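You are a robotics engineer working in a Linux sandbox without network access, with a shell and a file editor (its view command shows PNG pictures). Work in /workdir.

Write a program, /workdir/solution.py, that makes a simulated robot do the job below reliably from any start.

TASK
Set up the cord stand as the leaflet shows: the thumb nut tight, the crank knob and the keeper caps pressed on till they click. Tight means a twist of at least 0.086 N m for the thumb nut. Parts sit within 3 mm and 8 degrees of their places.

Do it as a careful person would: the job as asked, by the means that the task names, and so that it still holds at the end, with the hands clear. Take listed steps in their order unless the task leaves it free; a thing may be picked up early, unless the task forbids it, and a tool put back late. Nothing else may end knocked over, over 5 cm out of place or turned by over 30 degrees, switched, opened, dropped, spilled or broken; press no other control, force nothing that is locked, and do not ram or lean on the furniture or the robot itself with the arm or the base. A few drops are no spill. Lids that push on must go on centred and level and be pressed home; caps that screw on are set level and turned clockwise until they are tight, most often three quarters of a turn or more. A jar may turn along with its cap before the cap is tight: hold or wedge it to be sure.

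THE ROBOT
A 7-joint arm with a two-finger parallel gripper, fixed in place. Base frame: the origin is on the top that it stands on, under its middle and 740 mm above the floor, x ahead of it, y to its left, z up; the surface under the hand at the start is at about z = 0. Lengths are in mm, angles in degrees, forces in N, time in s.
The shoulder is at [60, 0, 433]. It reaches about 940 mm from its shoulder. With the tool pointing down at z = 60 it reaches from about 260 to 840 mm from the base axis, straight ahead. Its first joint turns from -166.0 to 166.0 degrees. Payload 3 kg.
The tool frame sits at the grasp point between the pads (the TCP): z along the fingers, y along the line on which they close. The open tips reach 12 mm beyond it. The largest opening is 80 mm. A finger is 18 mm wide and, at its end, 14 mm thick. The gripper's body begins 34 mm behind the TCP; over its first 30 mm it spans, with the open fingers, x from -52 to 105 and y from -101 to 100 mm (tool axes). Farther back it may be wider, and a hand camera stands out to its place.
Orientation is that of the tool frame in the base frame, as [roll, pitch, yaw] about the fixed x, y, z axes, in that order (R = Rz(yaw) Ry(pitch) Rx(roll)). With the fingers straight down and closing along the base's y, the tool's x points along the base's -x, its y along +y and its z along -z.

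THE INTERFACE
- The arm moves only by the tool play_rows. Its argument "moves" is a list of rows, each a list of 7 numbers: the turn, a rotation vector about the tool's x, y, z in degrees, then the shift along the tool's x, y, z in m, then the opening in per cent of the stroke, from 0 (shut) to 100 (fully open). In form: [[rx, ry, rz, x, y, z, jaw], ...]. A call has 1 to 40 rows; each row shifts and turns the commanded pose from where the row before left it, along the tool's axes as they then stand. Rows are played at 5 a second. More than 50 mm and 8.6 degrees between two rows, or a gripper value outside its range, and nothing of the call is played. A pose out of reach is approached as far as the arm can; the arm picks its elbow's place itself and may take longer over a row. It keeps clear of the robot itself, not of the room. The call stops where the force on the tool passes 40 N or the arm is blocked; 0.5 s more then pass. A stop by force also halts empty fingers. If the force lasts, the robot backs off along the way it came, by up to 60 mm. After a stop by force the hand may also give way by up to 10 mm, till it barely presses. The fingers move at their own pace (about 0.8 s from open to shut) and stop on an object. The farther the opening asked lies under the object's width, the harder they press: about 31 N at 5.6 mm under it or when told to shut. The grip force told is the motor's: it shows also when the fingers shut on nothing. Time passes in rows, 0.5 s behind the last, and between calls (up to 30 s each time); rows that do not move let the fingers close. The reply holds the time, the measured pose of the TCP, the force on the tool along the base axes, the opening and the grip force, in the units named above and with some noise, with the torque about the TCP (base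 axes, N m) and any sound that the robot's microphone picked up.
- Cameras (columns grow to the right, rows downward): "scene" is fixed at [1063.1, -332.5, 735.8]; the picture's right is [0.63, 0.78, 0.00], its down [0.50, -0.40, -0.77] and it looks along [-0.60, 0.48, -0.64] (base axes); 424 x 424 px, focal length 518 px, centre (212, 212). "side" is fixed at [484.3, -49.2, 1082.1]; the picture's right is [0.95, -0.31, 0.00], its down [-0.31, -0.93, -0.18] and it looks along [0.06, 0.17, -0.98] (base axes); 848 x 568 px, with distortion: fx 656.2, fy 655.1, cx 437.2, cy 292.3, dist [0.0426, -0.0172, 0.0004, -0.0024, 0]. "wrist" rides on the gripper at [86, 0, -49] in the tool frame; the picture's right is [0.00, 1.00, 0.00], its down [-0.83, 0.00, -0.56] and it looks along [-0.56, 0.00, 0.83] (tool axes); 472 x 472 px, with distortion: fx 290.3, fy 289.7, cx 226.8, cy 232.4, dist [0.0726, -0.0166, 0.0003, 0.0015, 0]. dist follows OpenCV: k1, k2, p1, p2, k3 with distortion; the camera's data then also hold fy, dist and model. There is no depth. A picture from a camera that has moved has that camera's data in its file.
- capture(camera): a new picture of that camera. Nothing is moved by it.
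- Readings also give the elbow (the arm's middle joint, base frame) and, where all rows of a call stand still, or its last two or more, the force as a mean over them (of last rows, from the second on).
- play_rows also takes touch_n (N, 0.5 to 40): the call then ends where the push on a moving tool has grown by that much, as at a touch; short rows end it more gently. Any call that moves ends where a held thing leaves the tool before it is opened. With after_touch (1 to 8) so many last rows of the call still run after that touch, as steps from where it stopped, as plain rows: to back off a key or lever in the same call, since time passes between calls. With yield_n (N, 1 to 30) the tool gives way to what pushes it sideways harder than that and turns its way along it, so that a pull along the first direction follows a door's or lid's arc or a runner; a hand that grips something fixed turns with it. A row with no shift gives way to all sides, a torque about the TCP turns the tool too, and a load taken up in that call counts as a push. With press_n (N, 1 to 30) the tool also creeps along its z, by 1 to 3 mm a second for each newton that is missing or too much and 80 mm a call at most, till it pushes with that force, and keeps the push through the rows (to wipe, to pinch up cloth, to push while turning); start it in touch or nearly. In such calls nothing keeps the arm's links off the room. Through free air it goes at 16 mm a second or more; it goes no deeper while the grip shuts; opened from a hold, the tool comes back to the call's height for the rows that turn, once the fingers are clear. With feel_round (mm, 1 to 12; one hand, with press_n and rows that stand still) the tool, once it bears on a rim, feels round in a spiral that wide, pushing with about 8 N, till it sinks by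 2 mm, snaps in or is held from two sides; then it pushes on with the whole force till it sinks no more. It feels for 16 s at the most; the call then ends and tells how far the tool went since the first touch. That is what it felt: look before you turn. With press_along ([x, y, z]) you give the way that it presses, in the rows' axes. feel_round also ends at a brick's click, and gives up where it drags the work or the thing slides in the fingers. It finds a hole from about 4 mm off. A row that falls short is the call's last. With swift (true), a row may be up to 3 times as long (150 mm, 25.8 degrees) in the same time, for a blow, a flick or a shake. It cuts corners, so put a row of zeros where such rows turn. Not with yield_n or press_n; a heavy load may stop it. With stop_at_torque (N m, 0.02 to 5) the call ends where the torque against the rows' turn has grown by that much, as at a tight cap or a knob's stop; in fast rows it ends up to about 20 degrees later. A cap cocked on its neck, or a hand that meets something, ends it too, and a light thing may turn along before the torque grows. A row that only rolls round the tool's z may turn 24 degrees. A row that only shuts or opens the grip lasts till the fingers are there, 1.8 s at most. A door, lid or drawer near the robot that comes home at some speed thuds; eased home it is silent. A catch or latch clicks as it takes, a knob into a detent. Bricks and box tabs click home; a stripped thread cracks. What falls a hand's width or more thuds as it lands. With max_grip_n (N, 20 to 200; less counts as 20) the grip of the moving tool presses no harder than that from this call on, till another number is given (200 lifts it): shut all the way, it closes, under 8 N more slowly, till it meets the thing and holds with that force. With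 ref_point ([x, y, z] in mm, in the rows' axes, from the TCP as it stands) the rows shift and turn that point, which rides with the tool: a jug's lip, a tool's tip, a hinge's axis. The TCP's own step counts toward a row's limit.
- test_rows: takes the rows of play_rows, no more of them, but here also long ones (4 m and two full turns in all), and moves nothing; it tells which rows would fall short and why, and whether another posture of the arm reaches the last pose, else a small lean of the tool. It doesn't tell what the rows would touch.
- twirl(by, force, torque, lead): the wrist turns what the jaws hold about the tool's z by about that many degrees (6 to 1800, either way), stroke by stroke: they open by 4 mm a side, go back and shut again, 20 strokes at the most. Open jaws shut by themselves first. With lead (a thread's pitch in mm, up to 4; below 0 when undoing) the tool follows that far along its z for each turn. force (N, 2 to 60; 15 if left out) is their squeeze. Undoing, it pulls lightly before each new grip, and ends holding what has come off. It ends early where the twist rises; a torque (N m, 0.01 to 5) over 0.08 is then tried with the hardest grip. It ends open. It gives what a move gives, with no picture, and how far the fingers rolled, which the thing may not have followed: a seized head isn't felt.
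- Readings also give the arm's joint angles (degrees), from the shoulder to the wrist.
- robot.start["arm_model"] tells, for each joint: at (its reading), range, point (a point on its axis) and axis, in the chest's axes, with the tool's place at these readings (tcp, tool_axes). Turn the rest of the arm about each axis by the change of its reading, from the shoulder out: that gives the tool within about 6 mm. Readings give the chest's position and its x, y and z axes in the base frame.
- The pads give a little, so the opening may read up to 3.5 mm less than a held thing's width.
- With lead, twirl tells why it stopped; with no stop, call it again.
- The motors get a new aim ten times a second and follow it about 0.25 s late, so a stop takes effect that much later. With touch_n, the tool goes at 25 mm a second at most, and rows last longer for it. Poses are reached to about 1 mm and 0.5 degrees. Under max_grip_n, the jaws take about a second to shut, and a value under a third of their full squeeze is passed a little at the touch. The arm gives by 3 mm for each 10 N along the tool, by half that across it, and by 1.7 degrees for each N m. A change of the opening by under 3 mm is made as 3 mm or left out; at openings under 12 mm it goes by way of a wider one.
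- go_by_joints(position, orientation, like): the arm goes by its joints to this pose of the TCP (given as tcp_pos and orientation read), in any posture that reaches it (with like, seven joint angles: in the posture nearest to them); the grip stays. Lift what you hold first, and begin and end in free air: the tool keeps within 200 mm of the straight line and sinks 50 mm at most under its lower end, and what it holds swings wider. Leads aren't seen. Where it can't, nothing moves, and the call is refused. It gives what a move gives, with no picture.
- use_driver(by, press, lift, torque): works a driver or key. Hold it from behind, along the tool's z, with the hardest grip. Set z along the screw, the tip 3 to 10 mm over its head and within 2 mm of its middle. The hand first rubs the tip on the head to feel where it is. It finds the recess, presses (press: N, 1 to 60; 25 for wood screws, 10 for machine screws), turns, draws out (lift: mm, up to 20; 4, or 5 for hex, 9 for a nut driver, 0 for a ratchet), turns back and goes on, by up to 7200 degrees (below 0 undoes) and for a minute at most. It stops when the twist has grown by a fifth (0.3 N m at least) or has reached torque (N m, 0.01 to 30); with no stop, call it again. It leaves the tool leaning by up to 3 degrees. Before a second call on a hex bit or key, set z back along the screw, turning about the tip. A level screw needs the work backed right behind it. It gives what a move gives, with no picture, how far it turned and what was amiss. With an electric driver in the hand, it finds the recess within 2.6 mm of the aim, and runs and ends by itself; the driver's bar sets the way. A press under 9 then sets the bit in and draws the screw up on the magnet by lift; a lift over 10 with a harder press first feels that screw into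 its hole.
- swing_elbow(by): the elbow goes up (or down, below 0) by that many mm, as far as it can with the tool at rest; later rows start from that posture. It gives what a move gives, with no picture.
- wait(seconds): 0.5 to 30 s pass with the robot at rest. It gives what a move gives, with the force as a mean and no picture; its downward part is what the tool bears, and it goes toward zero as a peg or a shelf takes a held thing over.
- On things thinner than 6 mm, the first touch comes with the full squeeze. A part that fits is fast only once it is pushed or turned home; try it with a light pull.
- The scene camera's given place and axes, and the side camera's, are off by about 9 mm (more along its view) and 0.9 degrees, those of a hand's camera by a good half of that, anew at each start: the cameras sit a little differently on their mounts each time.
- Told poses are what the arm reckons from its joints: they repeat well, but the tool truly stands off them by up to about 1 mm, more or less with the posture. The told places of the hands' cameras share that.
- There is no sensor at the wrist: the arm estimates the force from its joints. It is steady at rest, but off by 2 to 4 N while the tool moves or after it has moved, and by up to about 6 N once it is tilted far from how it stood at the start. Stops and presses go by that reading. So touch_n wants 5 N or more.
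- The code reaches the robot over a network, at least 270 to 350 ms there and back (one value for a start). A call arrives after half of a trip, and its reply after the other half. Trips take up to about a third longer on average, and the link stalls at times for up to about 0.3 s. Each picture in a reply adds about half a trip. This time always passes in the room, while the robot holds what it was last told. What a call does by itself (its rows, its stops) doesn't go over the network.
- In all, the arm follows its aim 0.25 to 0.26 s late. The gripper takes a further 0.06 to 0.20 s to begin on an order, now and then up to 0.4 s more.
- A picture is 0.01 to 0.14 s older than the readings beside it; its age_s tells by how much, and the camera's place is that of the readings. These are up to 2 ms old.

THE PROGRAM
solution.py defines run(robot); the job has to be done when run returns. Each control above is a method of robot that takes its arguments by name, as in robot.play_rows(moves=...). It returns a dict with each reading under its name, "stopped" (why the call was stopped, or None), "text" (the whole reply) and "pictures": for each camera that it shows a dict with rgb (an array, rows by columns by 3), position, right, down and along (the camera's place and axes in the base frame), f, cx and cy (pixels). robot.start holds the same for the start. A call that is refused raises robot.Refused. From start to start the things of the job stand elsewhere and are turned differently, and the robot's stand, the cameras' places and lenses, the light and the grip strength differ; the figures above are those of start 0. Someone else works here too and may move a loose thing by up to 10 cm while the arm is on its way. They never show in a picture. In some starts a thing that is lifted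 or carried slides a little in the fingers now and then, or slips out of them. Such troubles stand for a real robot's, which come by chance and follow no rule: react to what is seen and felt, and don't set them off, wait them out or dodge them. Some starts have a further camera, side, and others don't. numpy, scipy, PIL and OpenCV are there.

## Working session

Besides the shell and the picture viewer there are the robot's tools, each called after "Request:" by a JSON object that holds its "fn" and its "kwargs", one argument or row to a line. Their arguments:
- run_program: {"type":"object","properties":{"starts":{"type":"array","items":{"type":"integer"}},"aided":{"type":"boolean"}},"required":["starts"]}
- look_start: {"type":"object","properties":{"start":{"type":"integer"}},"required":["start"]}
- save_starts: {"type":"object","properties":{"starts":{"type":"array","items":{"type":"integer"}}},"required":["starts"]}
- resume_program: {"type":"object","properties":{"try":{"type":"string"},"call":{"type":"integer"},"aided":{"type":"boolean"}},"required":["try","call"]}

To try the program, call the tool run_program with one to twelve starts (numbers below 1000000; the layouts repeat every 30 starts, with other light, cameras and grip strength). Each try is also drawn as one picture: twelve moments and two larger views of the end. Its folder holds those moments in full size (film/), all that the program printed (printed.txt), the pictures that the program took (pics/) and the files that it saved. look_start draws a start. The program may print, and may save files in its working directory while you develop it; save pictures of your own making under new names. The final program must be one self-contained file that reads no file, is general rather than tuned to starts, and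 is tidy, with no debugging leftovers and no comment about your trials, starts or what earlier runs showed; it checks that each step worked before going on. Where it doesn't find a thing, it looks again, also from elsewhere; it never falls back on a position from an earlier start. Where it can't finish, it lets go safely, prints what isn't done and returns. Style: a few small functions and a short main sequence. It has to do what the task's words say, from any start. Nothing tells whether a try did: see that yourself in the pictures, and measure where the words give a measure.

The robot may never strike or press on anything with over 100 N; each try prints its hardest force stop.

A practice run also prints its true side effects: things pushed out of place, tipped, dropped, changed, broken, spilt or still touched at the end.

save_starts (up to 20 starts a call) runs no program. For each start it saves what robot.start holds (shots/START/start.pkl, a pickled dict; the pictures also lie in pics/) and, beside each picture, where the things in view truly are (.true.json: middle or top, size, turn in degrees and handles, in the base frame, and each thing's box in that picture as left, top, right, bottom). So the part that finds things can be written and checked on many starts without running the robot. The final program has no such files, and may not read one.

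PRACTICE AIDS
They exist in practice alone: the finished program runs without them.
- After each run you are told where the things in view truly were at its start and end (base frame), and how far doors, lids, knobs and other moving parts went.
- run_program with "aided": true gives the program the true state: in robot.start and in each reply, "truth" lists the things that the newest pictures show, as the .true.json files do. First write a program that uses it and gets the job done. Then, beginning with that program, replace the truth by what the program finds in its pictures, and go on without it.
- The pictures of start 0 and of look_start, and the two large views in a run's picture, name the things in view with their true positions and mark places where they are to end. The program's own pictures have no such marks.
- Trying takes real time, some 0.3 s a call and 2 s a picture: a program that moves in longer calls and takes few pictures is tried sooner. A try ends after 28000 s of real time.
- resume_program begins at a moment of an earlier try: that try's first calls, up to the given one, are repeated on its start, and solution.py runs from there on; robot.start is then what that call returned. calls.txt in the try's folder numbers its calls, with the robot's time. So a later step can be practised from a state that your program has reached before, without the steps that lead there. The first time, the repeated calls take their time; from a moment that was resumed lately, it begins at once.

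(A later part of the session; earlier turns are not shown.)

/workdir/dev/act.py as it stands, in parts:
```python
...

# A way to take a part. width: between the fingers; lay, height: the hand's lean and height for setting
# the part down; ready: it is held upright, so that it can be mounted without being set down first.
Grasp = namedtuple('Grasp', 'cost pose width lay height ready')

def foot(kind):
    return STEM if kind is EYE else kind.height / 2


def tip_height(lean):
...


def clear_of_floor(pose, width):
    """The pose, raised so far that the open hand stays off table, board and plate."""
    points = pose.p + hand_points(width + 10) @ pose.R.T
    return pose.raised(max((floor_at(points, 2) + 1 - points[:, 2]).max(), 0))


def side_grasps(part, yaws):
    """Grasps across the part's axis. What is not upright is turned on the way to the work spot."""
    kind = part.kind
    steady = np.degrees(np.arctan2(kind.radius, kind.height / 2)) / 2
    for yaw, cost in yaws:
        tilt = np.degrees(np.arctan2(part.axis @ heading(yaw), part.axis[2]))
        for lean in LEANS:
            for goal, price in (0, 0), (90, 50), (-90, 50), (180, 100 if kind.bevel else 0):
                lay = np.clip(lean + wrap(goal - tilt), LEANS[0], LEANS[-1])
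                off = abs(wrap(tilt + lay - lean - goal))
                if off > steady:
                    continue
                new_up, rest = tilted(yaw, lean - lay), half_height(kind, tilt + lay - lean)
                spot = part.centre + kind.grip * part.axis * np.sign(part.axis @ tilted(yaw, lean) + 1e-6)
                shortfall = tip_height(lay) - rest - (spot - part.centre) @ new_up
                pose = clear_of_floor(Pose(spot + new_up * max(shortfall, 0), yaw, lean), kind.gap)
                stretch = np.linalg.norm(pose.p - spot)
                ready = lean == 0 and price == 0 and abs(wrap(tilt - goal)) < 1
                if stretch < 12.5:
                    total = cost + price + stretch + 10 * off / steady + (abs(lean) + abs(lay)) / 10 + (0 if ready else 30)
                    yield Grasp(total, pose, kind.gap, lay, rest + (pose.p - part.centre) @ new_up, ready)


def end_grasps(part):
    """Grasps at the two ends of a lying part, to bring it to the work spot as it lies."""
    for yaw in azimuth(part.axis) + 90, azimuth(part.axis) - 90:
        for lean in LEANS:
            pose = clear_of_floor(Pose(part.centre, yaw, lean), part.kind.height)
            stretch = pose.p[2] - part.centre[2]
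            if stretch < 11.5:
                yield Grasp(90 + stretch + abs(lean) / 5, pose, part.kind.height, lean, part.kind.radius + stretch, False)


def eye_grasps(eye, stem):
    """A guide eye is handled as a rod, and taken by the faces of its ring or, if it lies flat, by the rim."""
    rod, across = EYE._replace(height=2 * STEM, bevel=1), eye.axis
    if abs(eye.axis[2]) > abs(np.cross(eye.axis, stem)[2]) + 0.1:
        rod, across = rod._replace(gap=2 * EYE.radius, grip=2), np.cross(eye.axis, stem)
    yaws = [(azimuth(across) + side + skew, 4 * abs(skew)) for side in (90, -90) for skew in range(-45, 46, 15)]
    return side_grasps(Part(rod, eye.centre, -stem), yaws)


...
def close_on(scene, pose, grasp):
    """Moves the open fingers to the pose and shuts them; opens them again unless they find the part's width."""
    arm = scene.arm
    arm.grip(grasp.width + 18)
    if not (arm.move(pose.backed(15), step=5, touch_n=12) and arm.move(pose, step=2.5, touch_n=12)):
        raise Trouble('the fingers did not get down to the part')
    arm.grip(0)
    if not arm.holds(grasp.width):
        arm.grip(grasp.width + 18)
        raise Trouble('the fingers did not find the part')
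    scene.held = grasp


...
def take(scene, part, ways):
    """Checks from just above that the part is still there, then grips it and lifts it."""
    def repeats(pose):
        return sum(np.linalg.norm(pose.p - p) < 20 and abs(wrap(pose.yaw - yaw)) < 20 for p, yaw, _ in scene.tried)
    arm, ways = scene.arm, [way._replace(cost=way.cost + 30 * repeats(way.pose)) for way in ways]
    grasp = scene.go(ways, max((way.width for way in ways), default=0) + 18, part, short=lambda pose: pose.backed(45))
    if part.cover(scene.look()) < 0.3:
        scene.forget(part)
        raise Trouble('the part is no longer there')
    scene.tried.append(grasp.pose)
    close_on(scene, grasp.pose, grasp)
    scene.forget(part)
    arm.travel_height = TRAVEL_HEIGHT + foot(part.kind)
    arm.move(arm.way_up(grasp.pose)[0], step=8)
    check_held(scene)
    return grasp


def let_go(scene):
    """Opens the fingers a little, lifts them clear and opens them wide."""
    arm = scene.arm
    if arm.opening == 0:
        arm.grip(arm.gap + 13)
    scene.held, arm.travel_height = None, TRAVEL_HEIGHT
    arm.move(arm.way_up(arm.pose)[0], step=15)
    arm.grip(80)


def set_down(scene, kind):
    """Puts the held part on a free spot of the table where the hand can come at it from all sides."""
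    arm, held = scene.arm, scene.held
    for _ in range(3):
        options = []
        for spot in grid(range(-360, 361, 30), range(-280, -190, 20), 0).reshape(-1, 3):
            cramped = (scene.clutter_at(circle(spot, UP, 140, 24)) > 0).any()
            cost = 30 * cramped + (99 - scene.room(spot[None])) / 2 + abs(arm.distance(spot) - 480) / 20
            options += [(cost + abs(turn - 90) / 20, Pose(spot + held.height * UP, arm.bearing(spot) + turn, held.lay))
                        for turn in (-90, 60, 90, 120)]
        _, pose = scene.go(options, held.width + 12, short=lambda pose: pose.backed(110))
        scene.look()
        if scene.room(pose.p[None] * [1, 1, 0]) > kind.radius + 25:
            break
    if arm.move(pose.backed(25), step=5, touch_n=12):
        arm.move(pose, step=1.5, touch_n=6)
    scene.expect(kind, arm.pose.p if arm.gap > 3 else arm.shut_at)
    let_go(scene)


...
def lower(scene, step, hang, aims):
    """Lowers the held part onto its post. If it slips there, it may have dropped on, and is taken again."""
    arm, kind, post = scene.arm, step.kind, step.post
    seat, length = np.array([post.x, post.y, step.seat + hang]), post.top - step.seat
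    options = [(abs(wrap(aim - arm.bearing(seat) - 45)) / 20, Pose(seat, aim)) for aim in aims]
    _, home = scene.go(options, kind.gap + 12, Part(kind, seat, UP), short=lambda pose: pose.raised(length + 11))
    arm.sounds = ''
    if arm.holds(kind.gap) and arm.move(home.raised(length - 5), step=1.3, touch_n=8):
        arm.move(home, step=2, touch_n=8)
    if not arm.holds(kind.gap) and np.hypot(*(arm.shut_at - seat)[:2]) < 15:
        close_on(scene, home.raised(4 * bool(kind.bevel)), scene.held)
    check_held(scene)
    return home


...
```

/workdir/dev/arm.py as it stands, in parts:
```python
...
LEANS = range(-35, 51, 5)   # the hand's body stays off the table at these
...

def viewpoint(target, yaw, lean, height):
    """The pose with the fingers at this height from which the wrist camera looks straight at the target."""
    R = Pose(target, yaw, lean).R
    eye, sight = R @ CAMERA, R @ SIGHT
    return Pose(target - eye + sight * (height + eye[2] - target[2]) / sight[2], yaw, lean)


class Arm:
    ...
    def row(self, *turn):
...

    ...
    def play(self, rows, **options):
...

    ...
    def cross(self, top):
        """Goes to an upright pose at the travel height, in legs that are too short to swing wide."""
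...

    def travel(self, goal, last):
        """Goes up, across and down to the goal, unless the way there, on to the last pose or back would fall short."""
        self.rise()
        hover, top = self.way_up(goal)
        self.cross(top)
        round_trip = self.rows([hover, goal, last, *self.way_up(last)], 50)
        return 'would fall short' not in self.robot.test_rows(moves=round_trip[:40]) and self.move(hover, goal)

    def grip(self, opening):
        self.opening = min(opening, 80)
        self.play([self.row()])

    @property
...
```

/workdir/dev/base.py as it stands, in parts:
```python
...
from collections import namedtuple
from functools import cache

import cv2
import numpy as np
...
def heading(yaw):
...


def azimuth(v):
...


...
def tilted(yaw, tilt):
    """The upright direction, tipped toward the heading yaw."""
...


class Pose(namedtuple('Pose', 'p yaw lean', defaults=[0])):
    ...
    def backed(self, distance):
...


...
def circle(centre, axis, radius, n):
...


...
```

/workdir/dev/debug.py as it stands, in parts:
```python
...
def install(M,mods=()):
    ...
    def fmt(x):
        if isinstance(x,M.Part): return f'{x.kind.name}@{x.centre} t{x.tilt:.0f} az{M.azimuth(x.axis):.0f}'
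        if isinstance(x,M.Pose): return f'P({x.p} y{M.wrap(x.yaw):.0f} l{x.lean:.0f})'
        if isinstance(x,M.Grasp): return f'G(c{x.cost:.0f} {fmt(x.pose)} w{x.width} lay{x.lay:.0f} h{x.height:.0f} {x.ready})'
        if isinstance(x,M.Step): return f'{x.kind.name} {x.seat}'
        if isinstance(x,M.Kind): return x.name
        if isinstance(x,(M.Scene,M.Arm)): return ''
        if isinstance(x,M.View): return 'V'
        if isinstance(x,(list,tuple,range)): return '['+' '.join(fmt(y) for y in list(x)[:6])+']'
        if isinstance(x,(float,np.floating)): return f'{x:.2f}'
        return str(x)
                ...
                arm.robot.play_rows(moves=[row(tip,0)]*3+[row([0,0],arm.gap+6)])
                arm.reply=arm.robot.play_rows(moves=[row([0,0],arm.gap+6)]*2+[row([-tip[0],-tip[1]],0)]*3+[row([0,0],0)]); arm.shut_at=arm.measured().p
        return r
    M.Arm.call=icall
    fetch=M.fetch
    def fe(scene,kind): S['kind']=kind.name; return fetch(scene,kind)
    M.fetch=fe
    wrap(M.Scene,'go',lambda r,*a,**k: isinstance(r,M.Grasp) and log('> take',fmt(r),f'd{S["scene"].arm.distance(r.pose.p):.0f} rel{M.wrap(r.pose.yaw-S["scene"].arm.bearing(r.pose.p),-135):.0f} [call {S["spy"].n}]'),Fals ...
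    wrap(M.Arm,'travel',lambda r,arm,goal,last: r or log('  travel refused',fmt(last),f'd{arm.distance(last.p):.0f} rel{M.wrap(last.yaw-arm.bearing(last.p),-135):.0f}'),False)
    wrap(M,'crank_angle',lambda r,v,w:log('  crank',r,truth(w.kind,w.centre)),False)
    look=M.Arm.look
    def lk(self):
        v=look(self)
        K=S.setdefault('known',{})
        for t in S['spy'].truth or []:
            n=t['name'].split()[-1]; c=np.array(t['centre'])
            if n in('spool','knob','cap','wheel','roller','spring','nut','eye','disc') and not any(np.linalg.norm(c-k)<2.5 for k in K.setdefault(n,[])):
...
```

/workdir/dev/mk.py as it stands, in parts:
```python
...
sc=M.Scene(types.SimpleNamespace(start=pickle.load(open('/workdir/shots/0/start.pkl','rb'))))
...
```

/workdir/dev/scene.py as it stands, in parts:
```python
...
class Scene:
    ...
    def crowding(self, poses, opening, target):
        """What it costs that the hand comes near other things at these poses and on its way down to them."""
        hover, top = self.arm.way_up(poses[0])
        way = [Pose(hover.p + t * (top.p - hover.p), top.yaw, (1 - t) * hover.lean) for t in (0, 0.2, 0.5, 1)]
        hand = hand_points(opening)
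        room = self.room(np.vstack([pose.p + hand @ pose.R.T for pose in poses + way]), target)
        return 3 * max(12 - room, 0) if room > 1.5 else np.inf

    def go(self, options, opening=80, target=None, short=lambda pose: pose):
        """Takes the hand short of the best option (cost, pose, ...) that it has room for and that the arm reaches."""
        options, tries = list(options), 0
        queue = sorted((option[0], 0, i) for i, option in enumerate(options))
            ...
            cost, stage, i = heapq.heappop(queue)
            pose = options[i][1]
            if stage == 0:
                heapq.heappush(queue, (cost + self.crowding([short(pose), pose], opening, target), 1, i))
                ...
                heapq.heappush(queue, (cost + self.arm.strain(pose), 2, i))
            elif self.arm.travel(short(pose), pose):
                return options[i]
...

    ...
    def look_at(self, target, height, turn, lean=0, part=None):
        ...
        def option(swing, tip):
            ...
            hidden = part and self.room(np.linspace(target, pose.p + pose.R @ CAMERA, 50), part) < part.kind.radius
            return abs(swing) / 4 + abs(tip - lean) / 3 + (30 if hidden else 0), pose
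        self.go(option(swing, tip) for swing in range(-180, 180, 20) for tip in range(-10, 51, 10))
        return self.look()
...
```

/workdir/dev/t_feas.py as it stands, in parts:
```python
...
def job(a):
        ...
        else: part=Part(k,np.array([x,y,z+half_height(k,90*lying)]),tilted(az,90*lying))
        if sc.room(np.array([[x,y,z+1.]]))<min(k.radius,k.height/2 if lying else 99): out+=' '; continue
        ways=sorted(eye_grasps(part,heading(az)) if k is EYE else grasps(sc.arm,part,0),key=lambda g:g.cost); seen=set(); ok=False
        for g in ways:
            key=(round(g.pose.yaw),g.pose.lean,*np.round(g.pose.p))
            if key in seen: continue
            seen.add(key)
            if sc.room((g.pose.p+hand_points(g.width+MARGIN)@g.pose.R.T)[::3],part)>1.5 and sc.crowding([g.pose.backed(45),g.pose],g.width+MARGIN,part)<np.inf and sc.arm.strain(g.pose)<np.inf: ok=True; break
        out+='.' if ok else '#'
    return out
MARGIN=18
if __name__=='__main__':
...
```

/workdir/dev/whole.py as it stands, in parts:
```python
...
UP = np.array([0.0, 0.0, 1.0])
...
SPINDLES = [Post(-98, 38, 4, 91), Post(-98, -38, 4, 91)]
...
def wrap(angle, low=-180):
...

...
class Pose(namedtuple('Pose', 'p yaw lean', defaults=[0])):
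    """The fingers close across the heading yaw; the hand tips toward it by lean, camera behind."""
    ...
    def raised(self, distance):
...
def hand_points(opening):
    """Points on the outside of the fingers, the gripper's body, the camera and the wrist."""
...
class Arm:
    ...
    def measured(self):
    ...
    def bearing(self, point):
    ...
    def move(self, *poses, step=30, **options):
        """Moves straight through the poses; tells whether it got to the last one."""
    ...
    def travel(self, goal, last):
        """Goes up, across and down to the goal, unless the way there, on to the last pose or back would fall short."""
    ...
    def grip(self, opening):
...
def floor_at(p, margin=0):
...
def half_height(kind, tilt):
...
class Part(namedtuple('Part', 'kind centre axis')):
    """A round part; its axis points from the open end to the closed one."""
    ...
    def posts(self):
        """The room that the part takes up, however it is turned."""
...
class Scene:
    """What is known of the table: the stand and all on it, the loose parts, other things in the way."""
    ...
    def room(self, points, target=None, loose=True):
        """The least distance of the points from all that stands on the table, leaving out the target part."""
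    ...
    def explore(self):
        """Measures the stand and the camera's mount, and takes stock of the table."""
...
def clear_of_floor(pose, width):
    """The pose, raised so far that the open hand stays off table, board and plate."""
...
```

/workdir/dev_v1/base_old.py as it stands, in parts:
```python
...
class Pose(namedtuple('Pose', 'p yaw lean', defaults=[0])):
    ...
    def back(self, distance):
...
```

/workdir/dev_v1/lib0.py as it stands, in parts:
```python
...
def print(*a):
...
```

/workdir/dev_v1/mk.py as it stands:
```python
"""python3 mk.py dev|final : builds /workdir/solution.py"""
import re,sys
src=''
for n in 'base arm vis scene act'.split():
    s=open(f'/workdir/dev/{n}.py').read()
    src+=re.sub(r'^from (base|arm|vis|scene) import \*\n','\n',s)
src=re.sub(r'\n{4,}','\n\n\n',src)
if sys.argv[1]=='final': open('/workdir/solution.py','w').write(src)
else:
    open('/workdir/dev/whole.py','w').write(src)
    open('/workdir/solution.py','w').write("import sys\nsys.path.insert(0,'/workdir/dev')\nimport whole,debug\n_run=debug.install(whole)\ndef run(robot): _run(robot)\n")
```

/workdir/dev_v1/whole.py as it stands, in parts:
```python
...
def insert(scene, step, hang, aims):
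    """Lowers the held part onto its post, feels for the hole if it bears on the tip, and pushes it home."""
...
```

View /workdir/runs/024_start10/film.png

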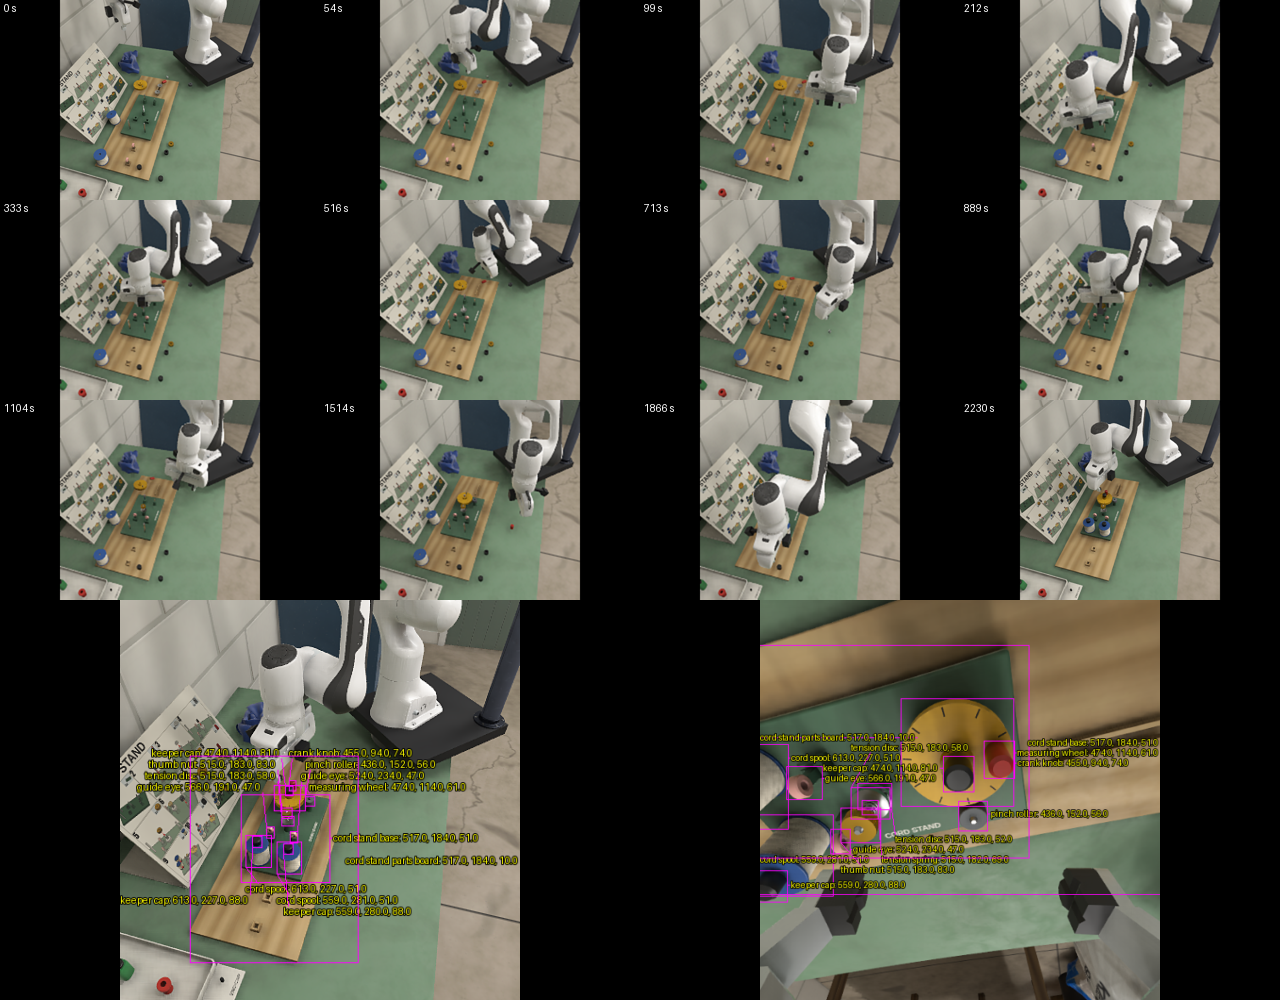

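```bash
cd /workdir/dev; python3 mk.py dev >/dev/null; cat > /workdir/solution.py <<'E'
import sys,pickle
sys.path.insert(0,'/workdir/dev')
import whole,debug
from whole import *
def exp(robot):
    scene=Scene(robot); scene.explore(); arm=scene.arm; P=SPINDLES[1]; scene.posts.remove(P); arm.grip(38)
    XS=[-58,-50,-42,-36,-31,-26,-21,-16,16,21,26,31,36,42,55,70,85,100,110]
    print('   ',' '.join(f'{x:4}' for x in XS)); first=True
    for y in 0,20,35,50,70,90,100,107:
        out=[]
        for x in XS:
            if y>60 and (x>45 or x<-45): out.append('    '); continue
            opts=[]
            for yaw in range(0,360,10):
                R=Pose(np.zeros(3),yaw).R; p=np.array([P.x,P.y,0.])-R@[x,y,0]; p[2]=0
                pose=clear_of_floor(Pose(p+14*UP,yaw),38).raised(1)
                r=scene.room(pose.p+hand_points(38)@R.T)
                if r>-6 and abs(wrap(arm.bearing(p)-yaw+45))<140: opts.append((-min(r,5)*3+abs(wrap(yaw-arm.pose.yaw))/30+pose.p[2]/5,pose))
            if not opts: out.append('   ?'); continue
            pose=min(opts,key=lambda o:o[0])[1]; top=pose.raised(112-pose.p[2])
            if first or abs(wrap(pose.yaw-arm.pose.yaw))>60: arm.travel(top,top); first=False
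            else: arm.move(top)
            arm.move(pose.raised(66-pose.p[2]),step=8,touch_n=14) and arm.move(pose,step=2,touch_n=10)
            d=91-arm.measured().p[2]; hit='stopped' in arm.reply['text']
            out.append(f'{d:4.0f}' if hit else f' >{d:2.0f}')
            arm.move(top,step=15)
        print(f'{y:3}',' '.join(out))
whole.run=exp
run=debug.install(whole)
E
```

```text
(no output)
```

Request:
{"fn": "run_program", "kwargs": {
  "starts": [7],
  "aided": false
}}

```text
start 7: the program ran to its end; ended at 1416 s after 602 calls; force stops 1, the hardest at 40 N; side effects: none; picture: runs/026_start7/film.png
truly, at the start (base frame, mm): cord spool middle [737.0, 269.0, 37.0], turned -135.0 degrees; guide eye middle [689.0, 308.0, 33.0], turned -45.0 degrees; tension disc middle [376.0, 2.0, 19.0], turned -135.0 degrees; cord spool middle [692.0, 198.0, 37.0], turned -135.0 degrees; guide eye middle [640.0, 258.0, 33.0], turned -45.0 degrees; tension disc middle [337.0, -37.0, 19.0], turned -135.0 degrees; tension spring middle [266.0, -80.0, 5.0], turned -45.0 degrees; measuring wheel middle [415.0, -80.0, 21.0], turned -135.0 degrees; pinch roller middle [180.0, 30.0, 7.0], turned -17.0 degrees; thumb nut middle [479.0, 257.0, 10.0], turned 0.0 degrees; crank knob middle [218.0, -43.0, 8.0], turned -176.0 degrees; keeper cap middle [670.0, 500.0, 8.0], turned -170.0 degrees; keeper cap middle [683.0, 397.0, 8.0], turned 13.0 degrees; keeper cap middle [383.0, 143.0, 17.0], turned -116.0 degrees
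truly, at the end (base frame, mm): cord spool middle [737.0, 269.0, 37.0], turned -135.0 degrees; guide eye middle [690.0, 308.0, 33.0], turned -45.0 degrees; tension disc middle [376.0, 2.0, 19.0], turned -135.0 degrees; cord spool middle [692.0, 197.0, 37.0], turned -135.0 degrees; guide eye middle [640.0, 258.0, 33.0], turned -45.0 degrees; tension disc middle [337.0, -37.0, 19.0], turned -135.0 degrees; tension spring middle [266.0, -80.0, 5.0], turned -45.0 degrees; measuring wheel middle [415.0, -80.0, 21.0], turned -135.0 degrees; pinch roller middle [180.0, 30.0, 7.0], turned -17.0 degrees; thumb nut middle [479.0, 257.0, 10.0], turned 0.0 degrees; crank knob middle [218.0, -43.0, 8.0], turned -176.0 degrees; keeper cap middle [670.0, 500.0, 8.0], turned -170.0 degrees; keeper cap middle [683.0, 397.0, 8.0], turned 13.0 degrees; keeper cap middle [383.0, 143.0, 17.0], turned -116.0 degrees; cord stand base middle [516.0, 113.0, 51.0], turned -135.0 degrees; cord stand parts board middle [516.0, 113.0, 10.0], turned -135.0 degrees
     -58  -50  -42  -36  -31  -26  -21  -16   16   21   26   31   36   42   55   70   85  100  110
  0  >69   45   45   45   45  >56   40   34   34   45  >55  >54  >54  >54  >68  >69   56   54  >67
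 20  >69   47   46  >55   46  >56   37   34   35   37  >55  >55  >55  >54  >69  >69  >28  >69  >78
 35  >69  >70  >56  >55  >55  >55   42   34   34   37  >56  >56  >56  >56  >69  >70  >70  >77  >79
 50  >69  >70  >55  >55  >55  >54   41   34   35   37  >56  >56  >56  >55  >68  >70  >69  >78  >77
 70            >70  >28  >68  >56  >56   35   36   38  >56  >56  >69  >70                         
 90            >69  >70  >69  >70  >69   36   36   39  >69  >70  >69  >70                         
100            >28  >68  >70  >69  >70   46   43  >70  >70  >69  >70  >68                         
107            >70  >69  >70  >28  >68  >70  >69  >70  >69  >70  >69  >27
```

```bash
cd /workdir/dev; python3 - <<'E'
import re
def sub(f,a,b,n=1):
    s=open(f).read(); assert s.count(a)>=1,(f,a); assert n!=1 or s.count(a)==1,(f,a,s.count(a)); open(f,'w').write(s.replace(a,b))
s=open('arm.py').read()
a=s.index('@cache'); b=s.index('def viewpoint')
s=s[:a]+'''def block(*spans, step=6.5):
    """Points on a box, given by its spans along x, y and z, without those of its inside and its back."""
    points = np.stack(np.meshgrid(*[np.linspace(a, b, int(abs(b - a) / step) + 2) for a, b in spans]), -1)
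    shell = np.ones(points.shape[:3], bool)
    shell[1:-1, 1:-1, 1:] = False
    return points[shell]


@cache
def hand_points(opening):
    """Points on the outside of the fingers, the gripper's body, the camera with its mount, and the wrist."""
    pad = opening / 2
    finger = np.vstack([block((-9, 9), (pad, pad + 14), (12, -6)), block((-11, 11), (pad, pad + 24), (-14, -26))])
    return np.vstack([finger, finger * [1, -1, 1],
                      block((-15, 15), (-97, 97), (-34, -35)), block((-20, 20), (-101, 101), (-38, -54)),
                      block((-26, 26), (-102, 102), (-62, -68)), block((-32, 32), (-102, 102), (-75, -95), step=20),
                      block((-52, -20), (-28, 28), (-45, -70)), block((74, 106), (-20, 20), (-53, -70)),
                      block((-53, 106), (-45, 45), (-72, -95), step=12), block((-60, 60), (-60, 60), (-130, -250), step=45)])


'''+s[b:]
open('arm.py','w').write(s)
sub('act.py','''    for yaw in azimuth(part.axis) + 90, azimuth(part.axis) - 90:
        for lean in LEANS:
            pose = clear_of_floor(Pose(part.centre, yaw, lean), part.kind.height)
            stretch = pose.p[2] - part.centre[2]
            if stretch < 11.5:
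                yield Grasp(90 + stretch + abs(lean) / 5, pose, part.kind.height, lean, part.kind.radius + stretch, False)
''','''    kind = part.kind
    for side, skew, lean, shift in product((90, -90), (0, -15, 15), LEANS, (0, -6, 6)):
        yaw = azimuth(part.axis) + side + skew
        pose = clear_of_floor(Pose(part.centre + shift * heading(yaw), yaw, lean), kind.height)
        stretch = pose.p[2] - part.centre[2]
        if stretch < 11.5:
            cost = 90 + stretch + abs(shift) + abs(skew) + abs(lean) / 5
            yield Grasp(cost, pose, kind.height, lean, kind.radius + stretch, False)
''')
sub('base.py',"from functools import cache\n","from functools import cache\nfrom itertools import product\n")
sub('t_feas.py',"MARGIN=18","MARGIN=9")
sub('t_feas.py',"        if sc.room(np.array","        if np.ptp(floor_at(circle(np.array([x,y,0]),UP,k.radius*.8,8)))>0 and z<21: out+=' '; continue\n        if sc.room(np.array")
E
python3 -c "
from act import *
print(len(hand_points(30)))"; time OMP_NUM_THREADS=1 timeout 570 python3 t_feas.py
```

```text
2071
guide eye (0, 1) 110        | tension disc (2, 0) 27      | spring (4, 1) 49            | thumb nut (5, 0) 29        
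.#.####################.... | ..                       .. | ......##...#.......#....... | ..                       ..
#. ..................... .. | .. ..................... .. | .. ..................... .. | .. ..................... ..
.. ...#..###............ #. | .. .. .#.  ............. .. | .. ..................... .. | .. ....#.. ............. ..
.# .. ###  #............ #. | .. .   #    #......  ... .. | .. .. .##  #............ .. | .. .   #    #......  ... ..
.# ..##..   .#.....  ... #. | .. .   #     #....    .. .. | .. .#..##   #......  ... .. | .. .  .#    ##....    .. ..
## ..#..#  ## #####  #.. #. | .. .####       ..#    .. .. | .# ..####  #   ####  ... .. | .. .####        .#    .. ..
.# ..##.####   ..#####.. ## | .. .########    .##   .. .  | .. .....####   ####..... .. | .. ..######     .##  ... ..
.# ..###.  ## ##....###. #. | .. .###.       ...#   .. .  | .. ..#.##  #   ...####.. .  | .. .###.        .##  #.. . 
.. ...#.#   .#....#  ##. .. | .. .   .     #....    .. .  | .. ....#.   ##.....  #.. .. | .. .  ..    ##....    .. . 
.. .. ..#  #.......  .#. #. | .. .   .    ##....    .. .  | .. .. .##  ..#.....  ... #. | .. .   .    ##....    .. ..
.# ..................... #. | .. .. ...  ........  ... .. | .. ..................... .. | .. ....... ........  ... ..
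.. ..................... .. | .. ..................... .. | .. ..................... .. | .. ..................... ..
...#####################... | ..                       .. | ....#.#...........#....#... | ..                       ..
crank knob (8, 1) 54        | cord spool (9, 0) 0         | keeper cap (11, 0) 39       | keeper cap (13, 1) 53      
......##...#...#...#....... | ..                       .. | ........................... | ......###..#...............
.. ..................... .. | .  ..............         . | .. .   ............##... .. | .. .. .#..........#..... ..
.. ..............#     . .. | .      .     ...          . | ..      ##.....##      . .. | ..      ##.....###     . ..
.. .  .##   .#.##        .. | .            ..           . | ..          #.##         .. | ..      #   .####        ..
.. .. .#    ####         .. | .                         . | ..          ####         .. | ..          ####         ..
.# ..####  #   #         .. | .  .                        | ..      #      #         .. | ..     ##  #   #         ..
.. ..#.#####    #        .. |    .....                    | .. #########             .. | .. #########    #        ..
.. ..#.##  #   ##      . .  |    .                        | ..      #      ##      . .  | ..     ##  #   ##      . . 
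.. .. .#    ##.####   #. .  |                             | ..          ######    #. .  | ..          ###.###   #. . 
.. .  .##   ##..###   .. #. | .            ....      .    | ..          ##...#    .. .. | ..      #   ##...##   .. ..
.. ..................... .. | .      .     .....     .    | ..      ##.............. .. | ..      #............... ..
.. ..................... .. | .  ................  ...  . | .. .   ................. .. | .. .. .................. ..
......#...........#........ | ..                       .. | ........................... | ..................#........
real	3m33.560s
user	6m28.867s
sys	0m0.533s
```

```bash
cd /workdir/dev; python3 - <<'E'
import re
def sub(f,a,b,n=1):
    s=open(f).read(); assert s.count(a)>=1,(f,a); assert n!=1 or s.count(a)==1,(f,a,s.count(a)); open(f,'w').write(s.replace(a,b))
s=open('act.py').read()
a=s.index('# A way to take'); b=s.index('def foot')
s=s[:a]+'''# A way to take a part. opening: of the fingers on their way down; width: between them once shut; lay, height:
# the hand's lean and height for setting the part down; ready: it is held upright and can be mounted at once.
Grasp = namedtuple('Grasp', 'cost pose opening width lay height ready')


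'''+s[b:]
a=s.index('def clear_of_floor'); b=s.index('def eye_grasps')
s=s[:a]+'''def fittings(part, aim, width):
    """The grasp aimed at, kept off the floor, and for tight places narrower and higher ones: (cost, pose, opening)."""
    highest = part.centre[2] + max(0.3 * part.kind.height * abs(part.axis[2]) - 2, part.kind.grip - 12)
    for opening, price in (width + 18, 0), (width + 9, 16):
        points = aim.p + hand_points(opening) @ aim.R.T
        least = max((floor_at(points, 2) + 1 - points[:, 2]).max(), 0)
        for lift in 0, 4, 8:
            if aim.p[2] + least + lift - tip_height(aim.lean) < highest:
                yield price + least + 4 * lift, aim.raised(least + lift), opening


def side_grasps(part, yaws):
    """Grasps across the part's axis. What is not upright is turned on the way to the work spot."""
    kind = part.kind
    steady = np.degrees(np.arctan2(kind.radius, kind.height / 2)) / 2
    goals = (0, 0), (90, 50), (-90, 50), (180, 100 if kind.bevel else 0)
    for (yaw, cost), lean, (goal, price) in product(yaws, LEANS, goals):
        tilt = np.degrees(np.arctan2(part.axis @ heading(yaw), part.axis[2]))
        lay = np.clip(lean + wrap(goal - tilt), LEANS[0], LEANS[-1])
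        off = abs(wrap(tilt + lay - lean - goal))
        new_up, rest = tilted(yaw, lean - lay), half_height(kind, tilt + lay - lean)
        offset = kind.grip * part.axis * np.sign(part.axis @ tilted(yaw, lean) + 1e-6)
        shortfall = max(tip_height(lay) - rest - offset @ new_up, 0)
        if off <= steady and shortfall < 11.5:
            ready = lean == 0 and price == 0 and abs(wrap(tilt - goal)) < 1
            cost += price + shortfall + 10 * off / steady + (abs(lean) + abs(lay)) / 10 + (0 if ready else 30)
            aim = Pose(part.centre + offset + shortfall * new_up, yaw, lean)
            for extra, pose, opening in fittings(part, aim, kind.gap):
                yield Grasp(cost + extra, pose, opening, kind.gap, lay, rest + (pose.p - part.centre) @ new_up, ready)


def end_grasps(part):
    """Grasps at the two ends of a lying part, to bring it to the work spot as it lies."""
    for side, skew, lean, shift in product((90, -90), (0, -15, 15), LEANS, (0, -6, 6)):
        yaw, cost = azimuth(part.axis) + side + skew, 90 + abs(shift) + abs(skew) + abs(lean) / 5
        for extra, pose, opening in fittings(part, Pose(part.centre + shift * heading(yaw), yaw, lean), part.kind.height):
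            height = part.kind.radius + pose.p[2] - part.centre[2]
            yield Grasp(cost + extra, pose, opening, part.kind.height, lean, height, False)


'''+s[b:]
open('act.py','w').write(s)
sub('act.py',"    arm.grip(grasp.width + 18)\n    if not (","    arm.grip(grasp.opening)\n    if not (")
sub('act.py',"        arm.grip(grasp.width + 18)\n        raise","        arm.grip(grasp.opening)\n        raise")
sub('act.py',"scene.go(ways, max((way.width for way in ways), default=0) + 18, part, short=","scene.go(ways, part, short=")
sub('act.py','''            options += [(cost + abs(turn - 90) / 20, Pose(spot + held.height * UP, arm.bearing(spot) + turn, held.lay))
                        for turn in (-90, 60, 90, 120)]
        _, pose = scene.go(options, held.width + 12, short=lambda pose: pose.backed(110))
''','''            for turn in -90, 60, 90, 120:
                pose = Pose(spot + held.height * UP, arm.bearing(spot) + turn, held.lay)
                options.append((cost + abs(turn - 90) / 20, pose, held.width + 12))
        pose = scene.go(options, short=lambda pose: pose.backed(110))[1]
''')
sub('act.py','''/ 20, Pose(seat, aim)) for aim in aims]
    _, home = scene.go(options, kind.gap + 12, Part(kind, seat, UP), short=lambda pose: pose.raised(length + 11))
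''','''/ 20, Pose(seat, aim), kind.gap + 12) for aim in aims]
    home = scene.go(options, Part(kind, seat, UP), short=lambda pose: pose.raised(length + 11))[1]
''')
sub('scene.py','''    def go(self, options, opening=80, target=None, short=lambda pose: pose):
        """Takes the hand short of the best option (cost, pose, ...) that it has room for and that the arm reaches."""''','''    def go(self, options, target=None, short=lambda pose: pose):
        """Takes the hand short of the best option (cost, pose, opening) that it has room for and that the arm reaches."""''')
sub('scene.py',"            pose = options[i][1]\n","            pose, opening = options[i][1:3]\n")
sub('scene.py',"(30 if hidden else 0), pose\n","(30 if hidden else 0), pose, 80\n")
sub('scene.py','''        hand = hand_points(opening)
        room = self.room(np.vstack([pose.p + hand @ pose.R.T for pose in poses + way]), target)
        return 3 * max(12 - room, 0) if room > 1.5 else np.inf
''','''        room = 12
        for pose in poses[::-1] + way:
            room = min(room, self.room(pose.p + hand_points(opening) @ pose.R.T, target))
            if room < 1.5:
                return np.inf
        return 3 * (12 - room)
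''')
sub('t_feas.py',"sc.room((g.pose.p+hand_points(g.width+MARGIN)@g.pose.R.T)[::3],part)>1.5 and sc.crowding([g.pose.backed(45),g.pose],g.width+MARGIN,part)","g.opening<g.width+10 and sc.room((g.pose.p+hand_points(g.opening)@g.pose.R.T)[::4],part)>1.5 and sc.crowding([g.pose.backed(45),g.pose],g.opening,part)")
sub('t_feas.py',"key=(round(g.pose.yaw),","key=(g.opening,round(g.pose.yaw),")
E
grep -n "cost +=" act.py; python3 mk.py dev
```

```text
43:            cost += price + shortfall + 10 * off / steady + (abs(lean) + abs(lay)) / 10 + (0 if ready else 30)
undefined: set() lines 1146 longest 128
eye [(0, 0, 0, 44, 8), (58, 50, -35, 42, 18), (44, 50, -32, 45, 8)]
```

```bash
cd /workdir/dev; python3 - <<'E'
import re
def sub(f,a,b,n=1):
    s=open(f).read(); assert s.count(a)>=1,(f,a); assert n!=1 or s.count(a)==1,(f,a,s.count(a)); open(f,'w').write(s.replace(a,b))
sub('arm.py','''    def travel(self, goal, last):''','''    def travel(self, goal, last, opening):''')
sub('arm.py','''        self.cross(top)
        round_trip''','''        self.cross(top)
        if self.opening > 0:
            self.grip(opening)
        round_trip''')
sub('arm.py','''        self.opening = min(opening, 80)
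        self.play([self.row()])
''','''        if opening != self.opening:
            self.opening = min(opening, 80)
            self.play([self.row()])
''')
sub('scene.py',"self.arm.travel(short(pose), pose):","self.arm.travel(short(pose), pose, opening):")
sub('act.py','''    """Opens the fingers a little, lifts them clear and opens them wide."""''','''    """Opens the fingers a little and lifts them clear."""''')
sub('act.py','''step=15)
    arm.grip(80)
''','''step=15)
''')
sub('debug.py',"lambda r,arm,goal,last: r or","lambda r,arm,goal,last,o: r or")
sub('debug.py',"{fmt(x.pose)} w{x.width}","{fmt(x.pose)} w{x.width}/{x.opening}")
E
echo '{"max":5,"per":2,"seed":1,"tip":0.5,"p":{"*":0.07,"eye":0.2}}' > inject.json; python3 mk.py dev
```

```text
undefined: set() lines 1148 longest 128
eye [(0, 0, 0, 44, 8), (58, 50, -35, 42, 18), (44, 50, -32, 45, 8)]
```

Request:
{"fn": "run_program", "kwargs": {
  "starts": [2,7,9,4],
  "aided": true
}}

```text
start 2: the program ran to its end; ended at 1394 s after 948 calls; force stops 0; side effects: none; picture: runs/027_start2/film.png
truly, at the start (base frame, mm): cord spool middle [779.0, 307.0, 37.0], turned 26.0 degrees; guide eye middle [689.0, 378.0, 33.0], turned -45.0 degrees; tension disc middle [376.0, 72.0, 19.0], turned -135.0 degrees; cord spool middle [674.0, 152.0, 33.0], turned -162.0 degrees; guide eye middle [640.0, 329.0, 33.0], turned -45.0 degrees; tension disc middle [337.0, 33.0, 19.0], turned -135.0 degrees; tension spring middle [247.0, 97.0, 8.0], turned -101.0 degrees; measuring wheel middle [441.0, -26.0, 21.0], turned -86.0 degrees; pinch roller middle [234.0, -35.0, 7.0], turned -42.0 degrees; thumb nut middle [348.0, 205.0, 7.0], turned -55.0 degrees; crank knob middle [279.0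, 71.0, 17.0], turned -12.0 degrees; keeper cap middle [609.0, 511.0, 8.0], turned 15.0 degrees; keeper cap middle [604.0, 434.0, 17.0], turned -69.0 degrees; keeper cap middle [392.0, 222.0, 17.0], turned 47.0 degrees
truly, at the end (base frame, mm): cord spool middle [779.0, 307.0, 37.0], turned 26.0 degrees; guide eye middle [659.0, 349.0, 20.0], turned -41.0 degrees; tension disc middle [376.0, 72.0, 19.0], turned -135.0 degrees; cord spool middle [674.0, 152.0, 33.0], turned -162.0 degrees; guide eye middle [640.0, 329.0, 33.0], turned -45.0 degrees; tension disc middle [337.0, 33.0, 19.0], turned -135.0 degrees; tension spring middle [247.0, 97.0, 8.0], turned -101.0 degrees; measuring wheel middle [441.0, -26.0, 21.0], turned -86.0 degrees; pinch roller middle [234.0, -35.0, 7.0], turned -42.0 degrees; thumb nut middle [348.0, 205.0, 7.0], turned -55.0 degrees; crank knob middle [281.0, 71.0, 17.0], turned -12.0 degrees; keeper cap middle [609.0, 511.0, 8.0], turned 15.0 degrees; keeper cap middle [604.0, 434.0, 17.0], turned -69.0 degrees; keeper cap middle [392.0, 222.0, 17.0], turned 47.0 degrees; cord stand base middle [516.0, 184.0, 51.0], turned -135.0 degrees; cord stand parts board middle [516.0, 184.0, 10.0], turned -135.0 degrees
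guide eye: the part has slipped
guide eye: the part has slipped
guide eye: no guide eye was found
guide eye: no guide eye was found
guide eye: no guide eye was found
guide eye: no guide eye was found
Stopped: the guide eye could not be mounted. Not done: guide eye, guide eye, tension disc, tension disc, spring, thumb nut, pinch roller, measuring wheel, crank knob, cord spool, cord spool, keeper cap, keeper cap, keeper cap

start 7: the program ran to its end; ended at 405 s after 242 calls; force stops 0; side effects: none; picture: runs/027_start7/film.png
truly, at the start (base frame, mm): cord spool middle [737.0, 269.0, 37.0], turned -135.0 degrees; guide eye middle [689.0, 308.0, 33.0], turned -45.0 degrees; tension disc middle [376.0, 2.0, 19.0], turned -135.0 degrees; cord spool middle [692.0, 198.0, 37.0], turned -135.0 degrees; guide eye middle [640.0, 258.0, 33.0], turned -45.0 degrees; tension disc middle [337.0, -37.0, 19.0], turned -135.0 degrees; tension spring middle [266.0, -80.0, 5.0], turned -45.0 degrees; measuring wheel middle [415.0, -80.0, 21.0], turned -135.0 degrees; pinch roller middle [180.0, 30.0, 7.0], turned -17.0 degrees; thumb nut middle [479.0, 257.0, 10.0], turned 0.0 degrees; crank knob middle [218.0, -43.0, 8.0], turned -176.0 degrees; keeper cap middle [670.0, 500.0, 8.0], turned -170.0 degrees; keeper cap middle [683.0, 397.0, 8.0], turned 13.0 degrees; keeper cap middle [383.0, 143.0, 17.0], turned -116.0 degrees
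truly, at the end (base frame, mm): cord spool middle [737.0, 269.0, 37.0], turned -135.0 degrees; guide eye middle [677.0, 319.0, 16.0], turned -48.0 degrees; tension disc middle [376.0, 2.0, 19.0], turned -135.0 degrees; cord spool middle [692.0, 198.0, 37.0], turned -135.0 degrees; guide eye middle [640.0, 258.0, 33.0], turned -45.0 degrees; tension disc middle [337.0, -37.0, 19.0], turned -135.0 degrees; tension spring middle [266.0, -80.0, 5.0], turned -45.0 degrees; measuring wheel middle [415.0, -80.0, 21.0], turned -135.0 degrees; pinch roller middle [180.0, 30.0, 7.0], turned -17.0 degrees; thumb nut middle [479.0, 257.0, 10.0], turned 0.0 degrees; crank knob middle [218.0, -43.0, 8.0], turned -176.0 degrees; keeper cap middle [670.0, 500.0, 8.0], turned -170.0 degrees; keeper cap middle [683.0, 397.0, 8.0], turned 13.0 degrees; keeper cap middle [383.0, 143.0, 17.0], turned -116.0 degrees; red runner middle [887.0, 336.0, 20.0], turned -135.0 degrees; sample tray middle [944.0, 343.0, 14.0], turned -135.0 degrees
guide eye: the part has slipped
guide eye: the hand has no room or does not reach there
guide eye: the hand has no room or does not reach there
guide eye: the hand has no room or does not reach there
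guide eye: the hand has no room or does not reach there
guide eye: the hand has no room or does not reach there
Stopped: the guide eye could not be mounted. Not done: guide eye, guide eye, tension disc, tension disc, spring, thumb nut, pinch roller, measuring wheel, crank knob, cord spool, cord spool, keeper cap, keeper cap, keeper cap

start 9: the program ran to its end; ended at 397 s after 253 calls; force stops 0; side effects: none; picture: runs/027_start9/film.png
truly, at the start (base frame, mm): cord spool middle [607.0, 150.0, 37.0], turned -152.0 degrees; guide eye middle [548.0, 166.0, 33.0], turned -45.0 degrees; tension disc middle [235.0, -140.0, 19.0], turned -135.0 degrees; cord spool middle [542.0, -26.0, 37.0], turned 144.0 degrees; guide eye middle [499.0, 117.0, 33.0], turned -45.0 degrees; tension disc middle [196.0, -179.0, 19.0], turned -135.0 degrees; tension spring middle [53.0, -307.0, 8.0], turned -163.0 degrees; measuring wheel middle [274.0, -221.0, 21.0], turned -135.0 degrees; pinch roller middle [52.0, -193.0, 7.0], turned -176.0 degrees; thumb nut middle [313.0, 158.0, 7.0], turned 99.0 degrees; crank knob middle [133.0, -256.0, 8.0], turned -138.0 degrees; keeper cap middle [403.0, 293.0, 8.0], turned -157.0 degrees; keeper cap middle [472.0, 286.0, 8.0], turned -69.0 degrees; keeper cap middle [424.0, 184.0, 17.0], turned 33.0 degrees; cord stand leaflet middle [518.0, -275.0, 133.0], turned -137.0 degrees; cord stand base middle [375.0, -28.0, 51.0], turned -135.0 degrees
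truly, at the end (base frame, mm): cord spool middle [607.0, 150.0, 37.0], turned -152.0 degrees; guide eye middle [417.0, 216.0, 4.0], turned 160.0 degrees; tension disc middle [235.0, -140.0, 19.0], turned -135.0 degrees; cord spool middle [542.0, -26.0, 37.0], turned 144.0 degrees; guide eye middle [498.0, 117.0, 33.0], turned -45.0 degrees; tension disc middle [196.0, -179.0, 19.0], turned -135.0 degrees; tension spring middle [53.0, -307.0, 8.0], turned -163.0 degrees; measuring wheel middle [274.0, -221.0, 21.0], turned -135.0 degrees; pinch roller middle [52.0, -193.0, 7.0], turned -176.0 degrees; thumb nut middle [313.0, 158.0, 7.0], turned 99.0 degrees; crank knob middle [133.0, -256.0, 8.0], turned -138.0 degrees; keeper cap middle [403.0, 293.0, 8.0], turned -157.0 degrees; keeper cap middle [472.0, 286.0, 8.0], turned -69.0 degrees; keeper cap middle [420.0, 181.0, 17.0], turned 36.0 degrees; cord stand base middle [375.0, -28.0, 51.0], turned -135.0 degrees; cord stand parts board middle [375.0, -28.0, 10.0], turned -135.0 degrees
guide eye: the part does not go on
guide eye: the part has slipped
guide eye: the fingers did not find the part
guide eye: the hand has no room or does not reach there
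guide eye: the hand has no room or does not reach there
guide eye: the hand has no room or does not reach there
Stopped: the guide eye could not be mounted. Not done: guide eye, guide eye, tension disc, tension disc, spring, thumb nut, pinch roller, measuring wheel, crank knob, cord spool, cord spool, keeper cap, keeper cap, keeper cap

start 4: the program ran to its end; ended at 465 s after 271 calls; force stops 0; side effects: none; picture: runs/027_start4/film.png
truly, at the start (base frame, mm): cord spool middle [722.0, 298.0, 37.0], turned -7.0 degrees; guide eye middle [689.0, 379.0, 33.0], turned -45.0 degrees; tension disc middle [376.0, 72.0, 19.0], turned -135.0 degrees; cord spool middle [580.0, 85.0, 37.0], turned 133.0 degrees; guide eye middle [640.0, 329.0, 33.0], turned -45.0 degrees; tension disc middle [337.0, 33.0, 19.0], turned -135.0 degrees; tension spring middle [291.0, 105.0, 17.0], turned 165.0 degrees; measuring wheel middle [435.0, -42.0, 21.0], turned 120.0 degrees; pinch roller middle [230.0, -41.0, 7.0], turned -6.0 degrees; thumb nut middle [395.0, 324.0, 7.0], turned 39.0 degrees; crank knob middle [242.0, 34.0, 17.0], turned -171.0 degrees; keeper cap middle [552.0, 547.0, 8.0], turned 96.0 degrees; keeper cap middle [508.0, 517.0, 8.0], turned 87.0 degrees; keeper cap middle [291.0, 161.0, 8.0], turned -54.0 degrees; cord stand leaflet middle [674.0, -68.0, 133.0], turned -133.0 degrees; blue cloth middle [394.0, -287.0, 22.0], its own corners [[397.0, -321.0, 9.0], [298.0, -390.0, 10.0], [393.0, -363.0, 25.0], [396.0, -176.0, 1.0]], 21% lying open
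truly, at the end (base frame, mm): cord spool middle [722.0, 298.0, 37.0], turned -7.0 degrees; guide eye middle [291.0, 283.0, 7.0], turned -128.0 degrees; tension disc middle [376.0, 72.0, 19.0], turned -135.0 degrees; cord spool middle [580.0, 85.0, 37.0], turned 133.0 degrees; guide eye middle [640.0, 329.0, 33.0], turned -45.0 degrees; tension disc middle [337.0, 33.0, 19.0], turned -135.0 degrees; tension spring middle [291.0, 105.0, 17.0], turned 165.0 degrees; measuring wheel middle [435.0, -42.0, 21.0], turned 120.0 degrees; pinch roller middle [230.0, -41.0, 7.0], turned -6.0 degrees; thumb nut middle [395.0, 324.0, 7.0], turned 39.0 degrees; crank knob middle [242.0, 32.0, 17.0], turned -91.0 degrees; keeper cap middle [552.0, 547.0, 8.0], turned 96.0 degrees; keeper cap middle [508.0, 517.0, 8.0], turned 87.0 degrees; keeper cap middle [291.0, 161.0, 8.0], turned -54.0 degrees; cord stand base middle [516.0, 184.0, 51.0], turned -135.0 degrees; cord stand parts board middle [516.0, 184.0, 10.0], turned -135.0 degrees
guide eye: the part has slipped
guide eye: the hand has no room or does not reach there
guide eye: the hand has no room or does not reach there
guide eye: the hand has no room or does not reach there
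guide eye: the hand has no room or does not reach there
guide eye: the hand has no room or does not reach there
Stopped: the guide eye could not be mounted. Not done: guide eye, guide eye, tension disc, tension disc, spring, thumb nut, pinch roller, measuring wheel, crank knob, cord spool, cord spool, keeper cap, keeper cap, keeper cap
```

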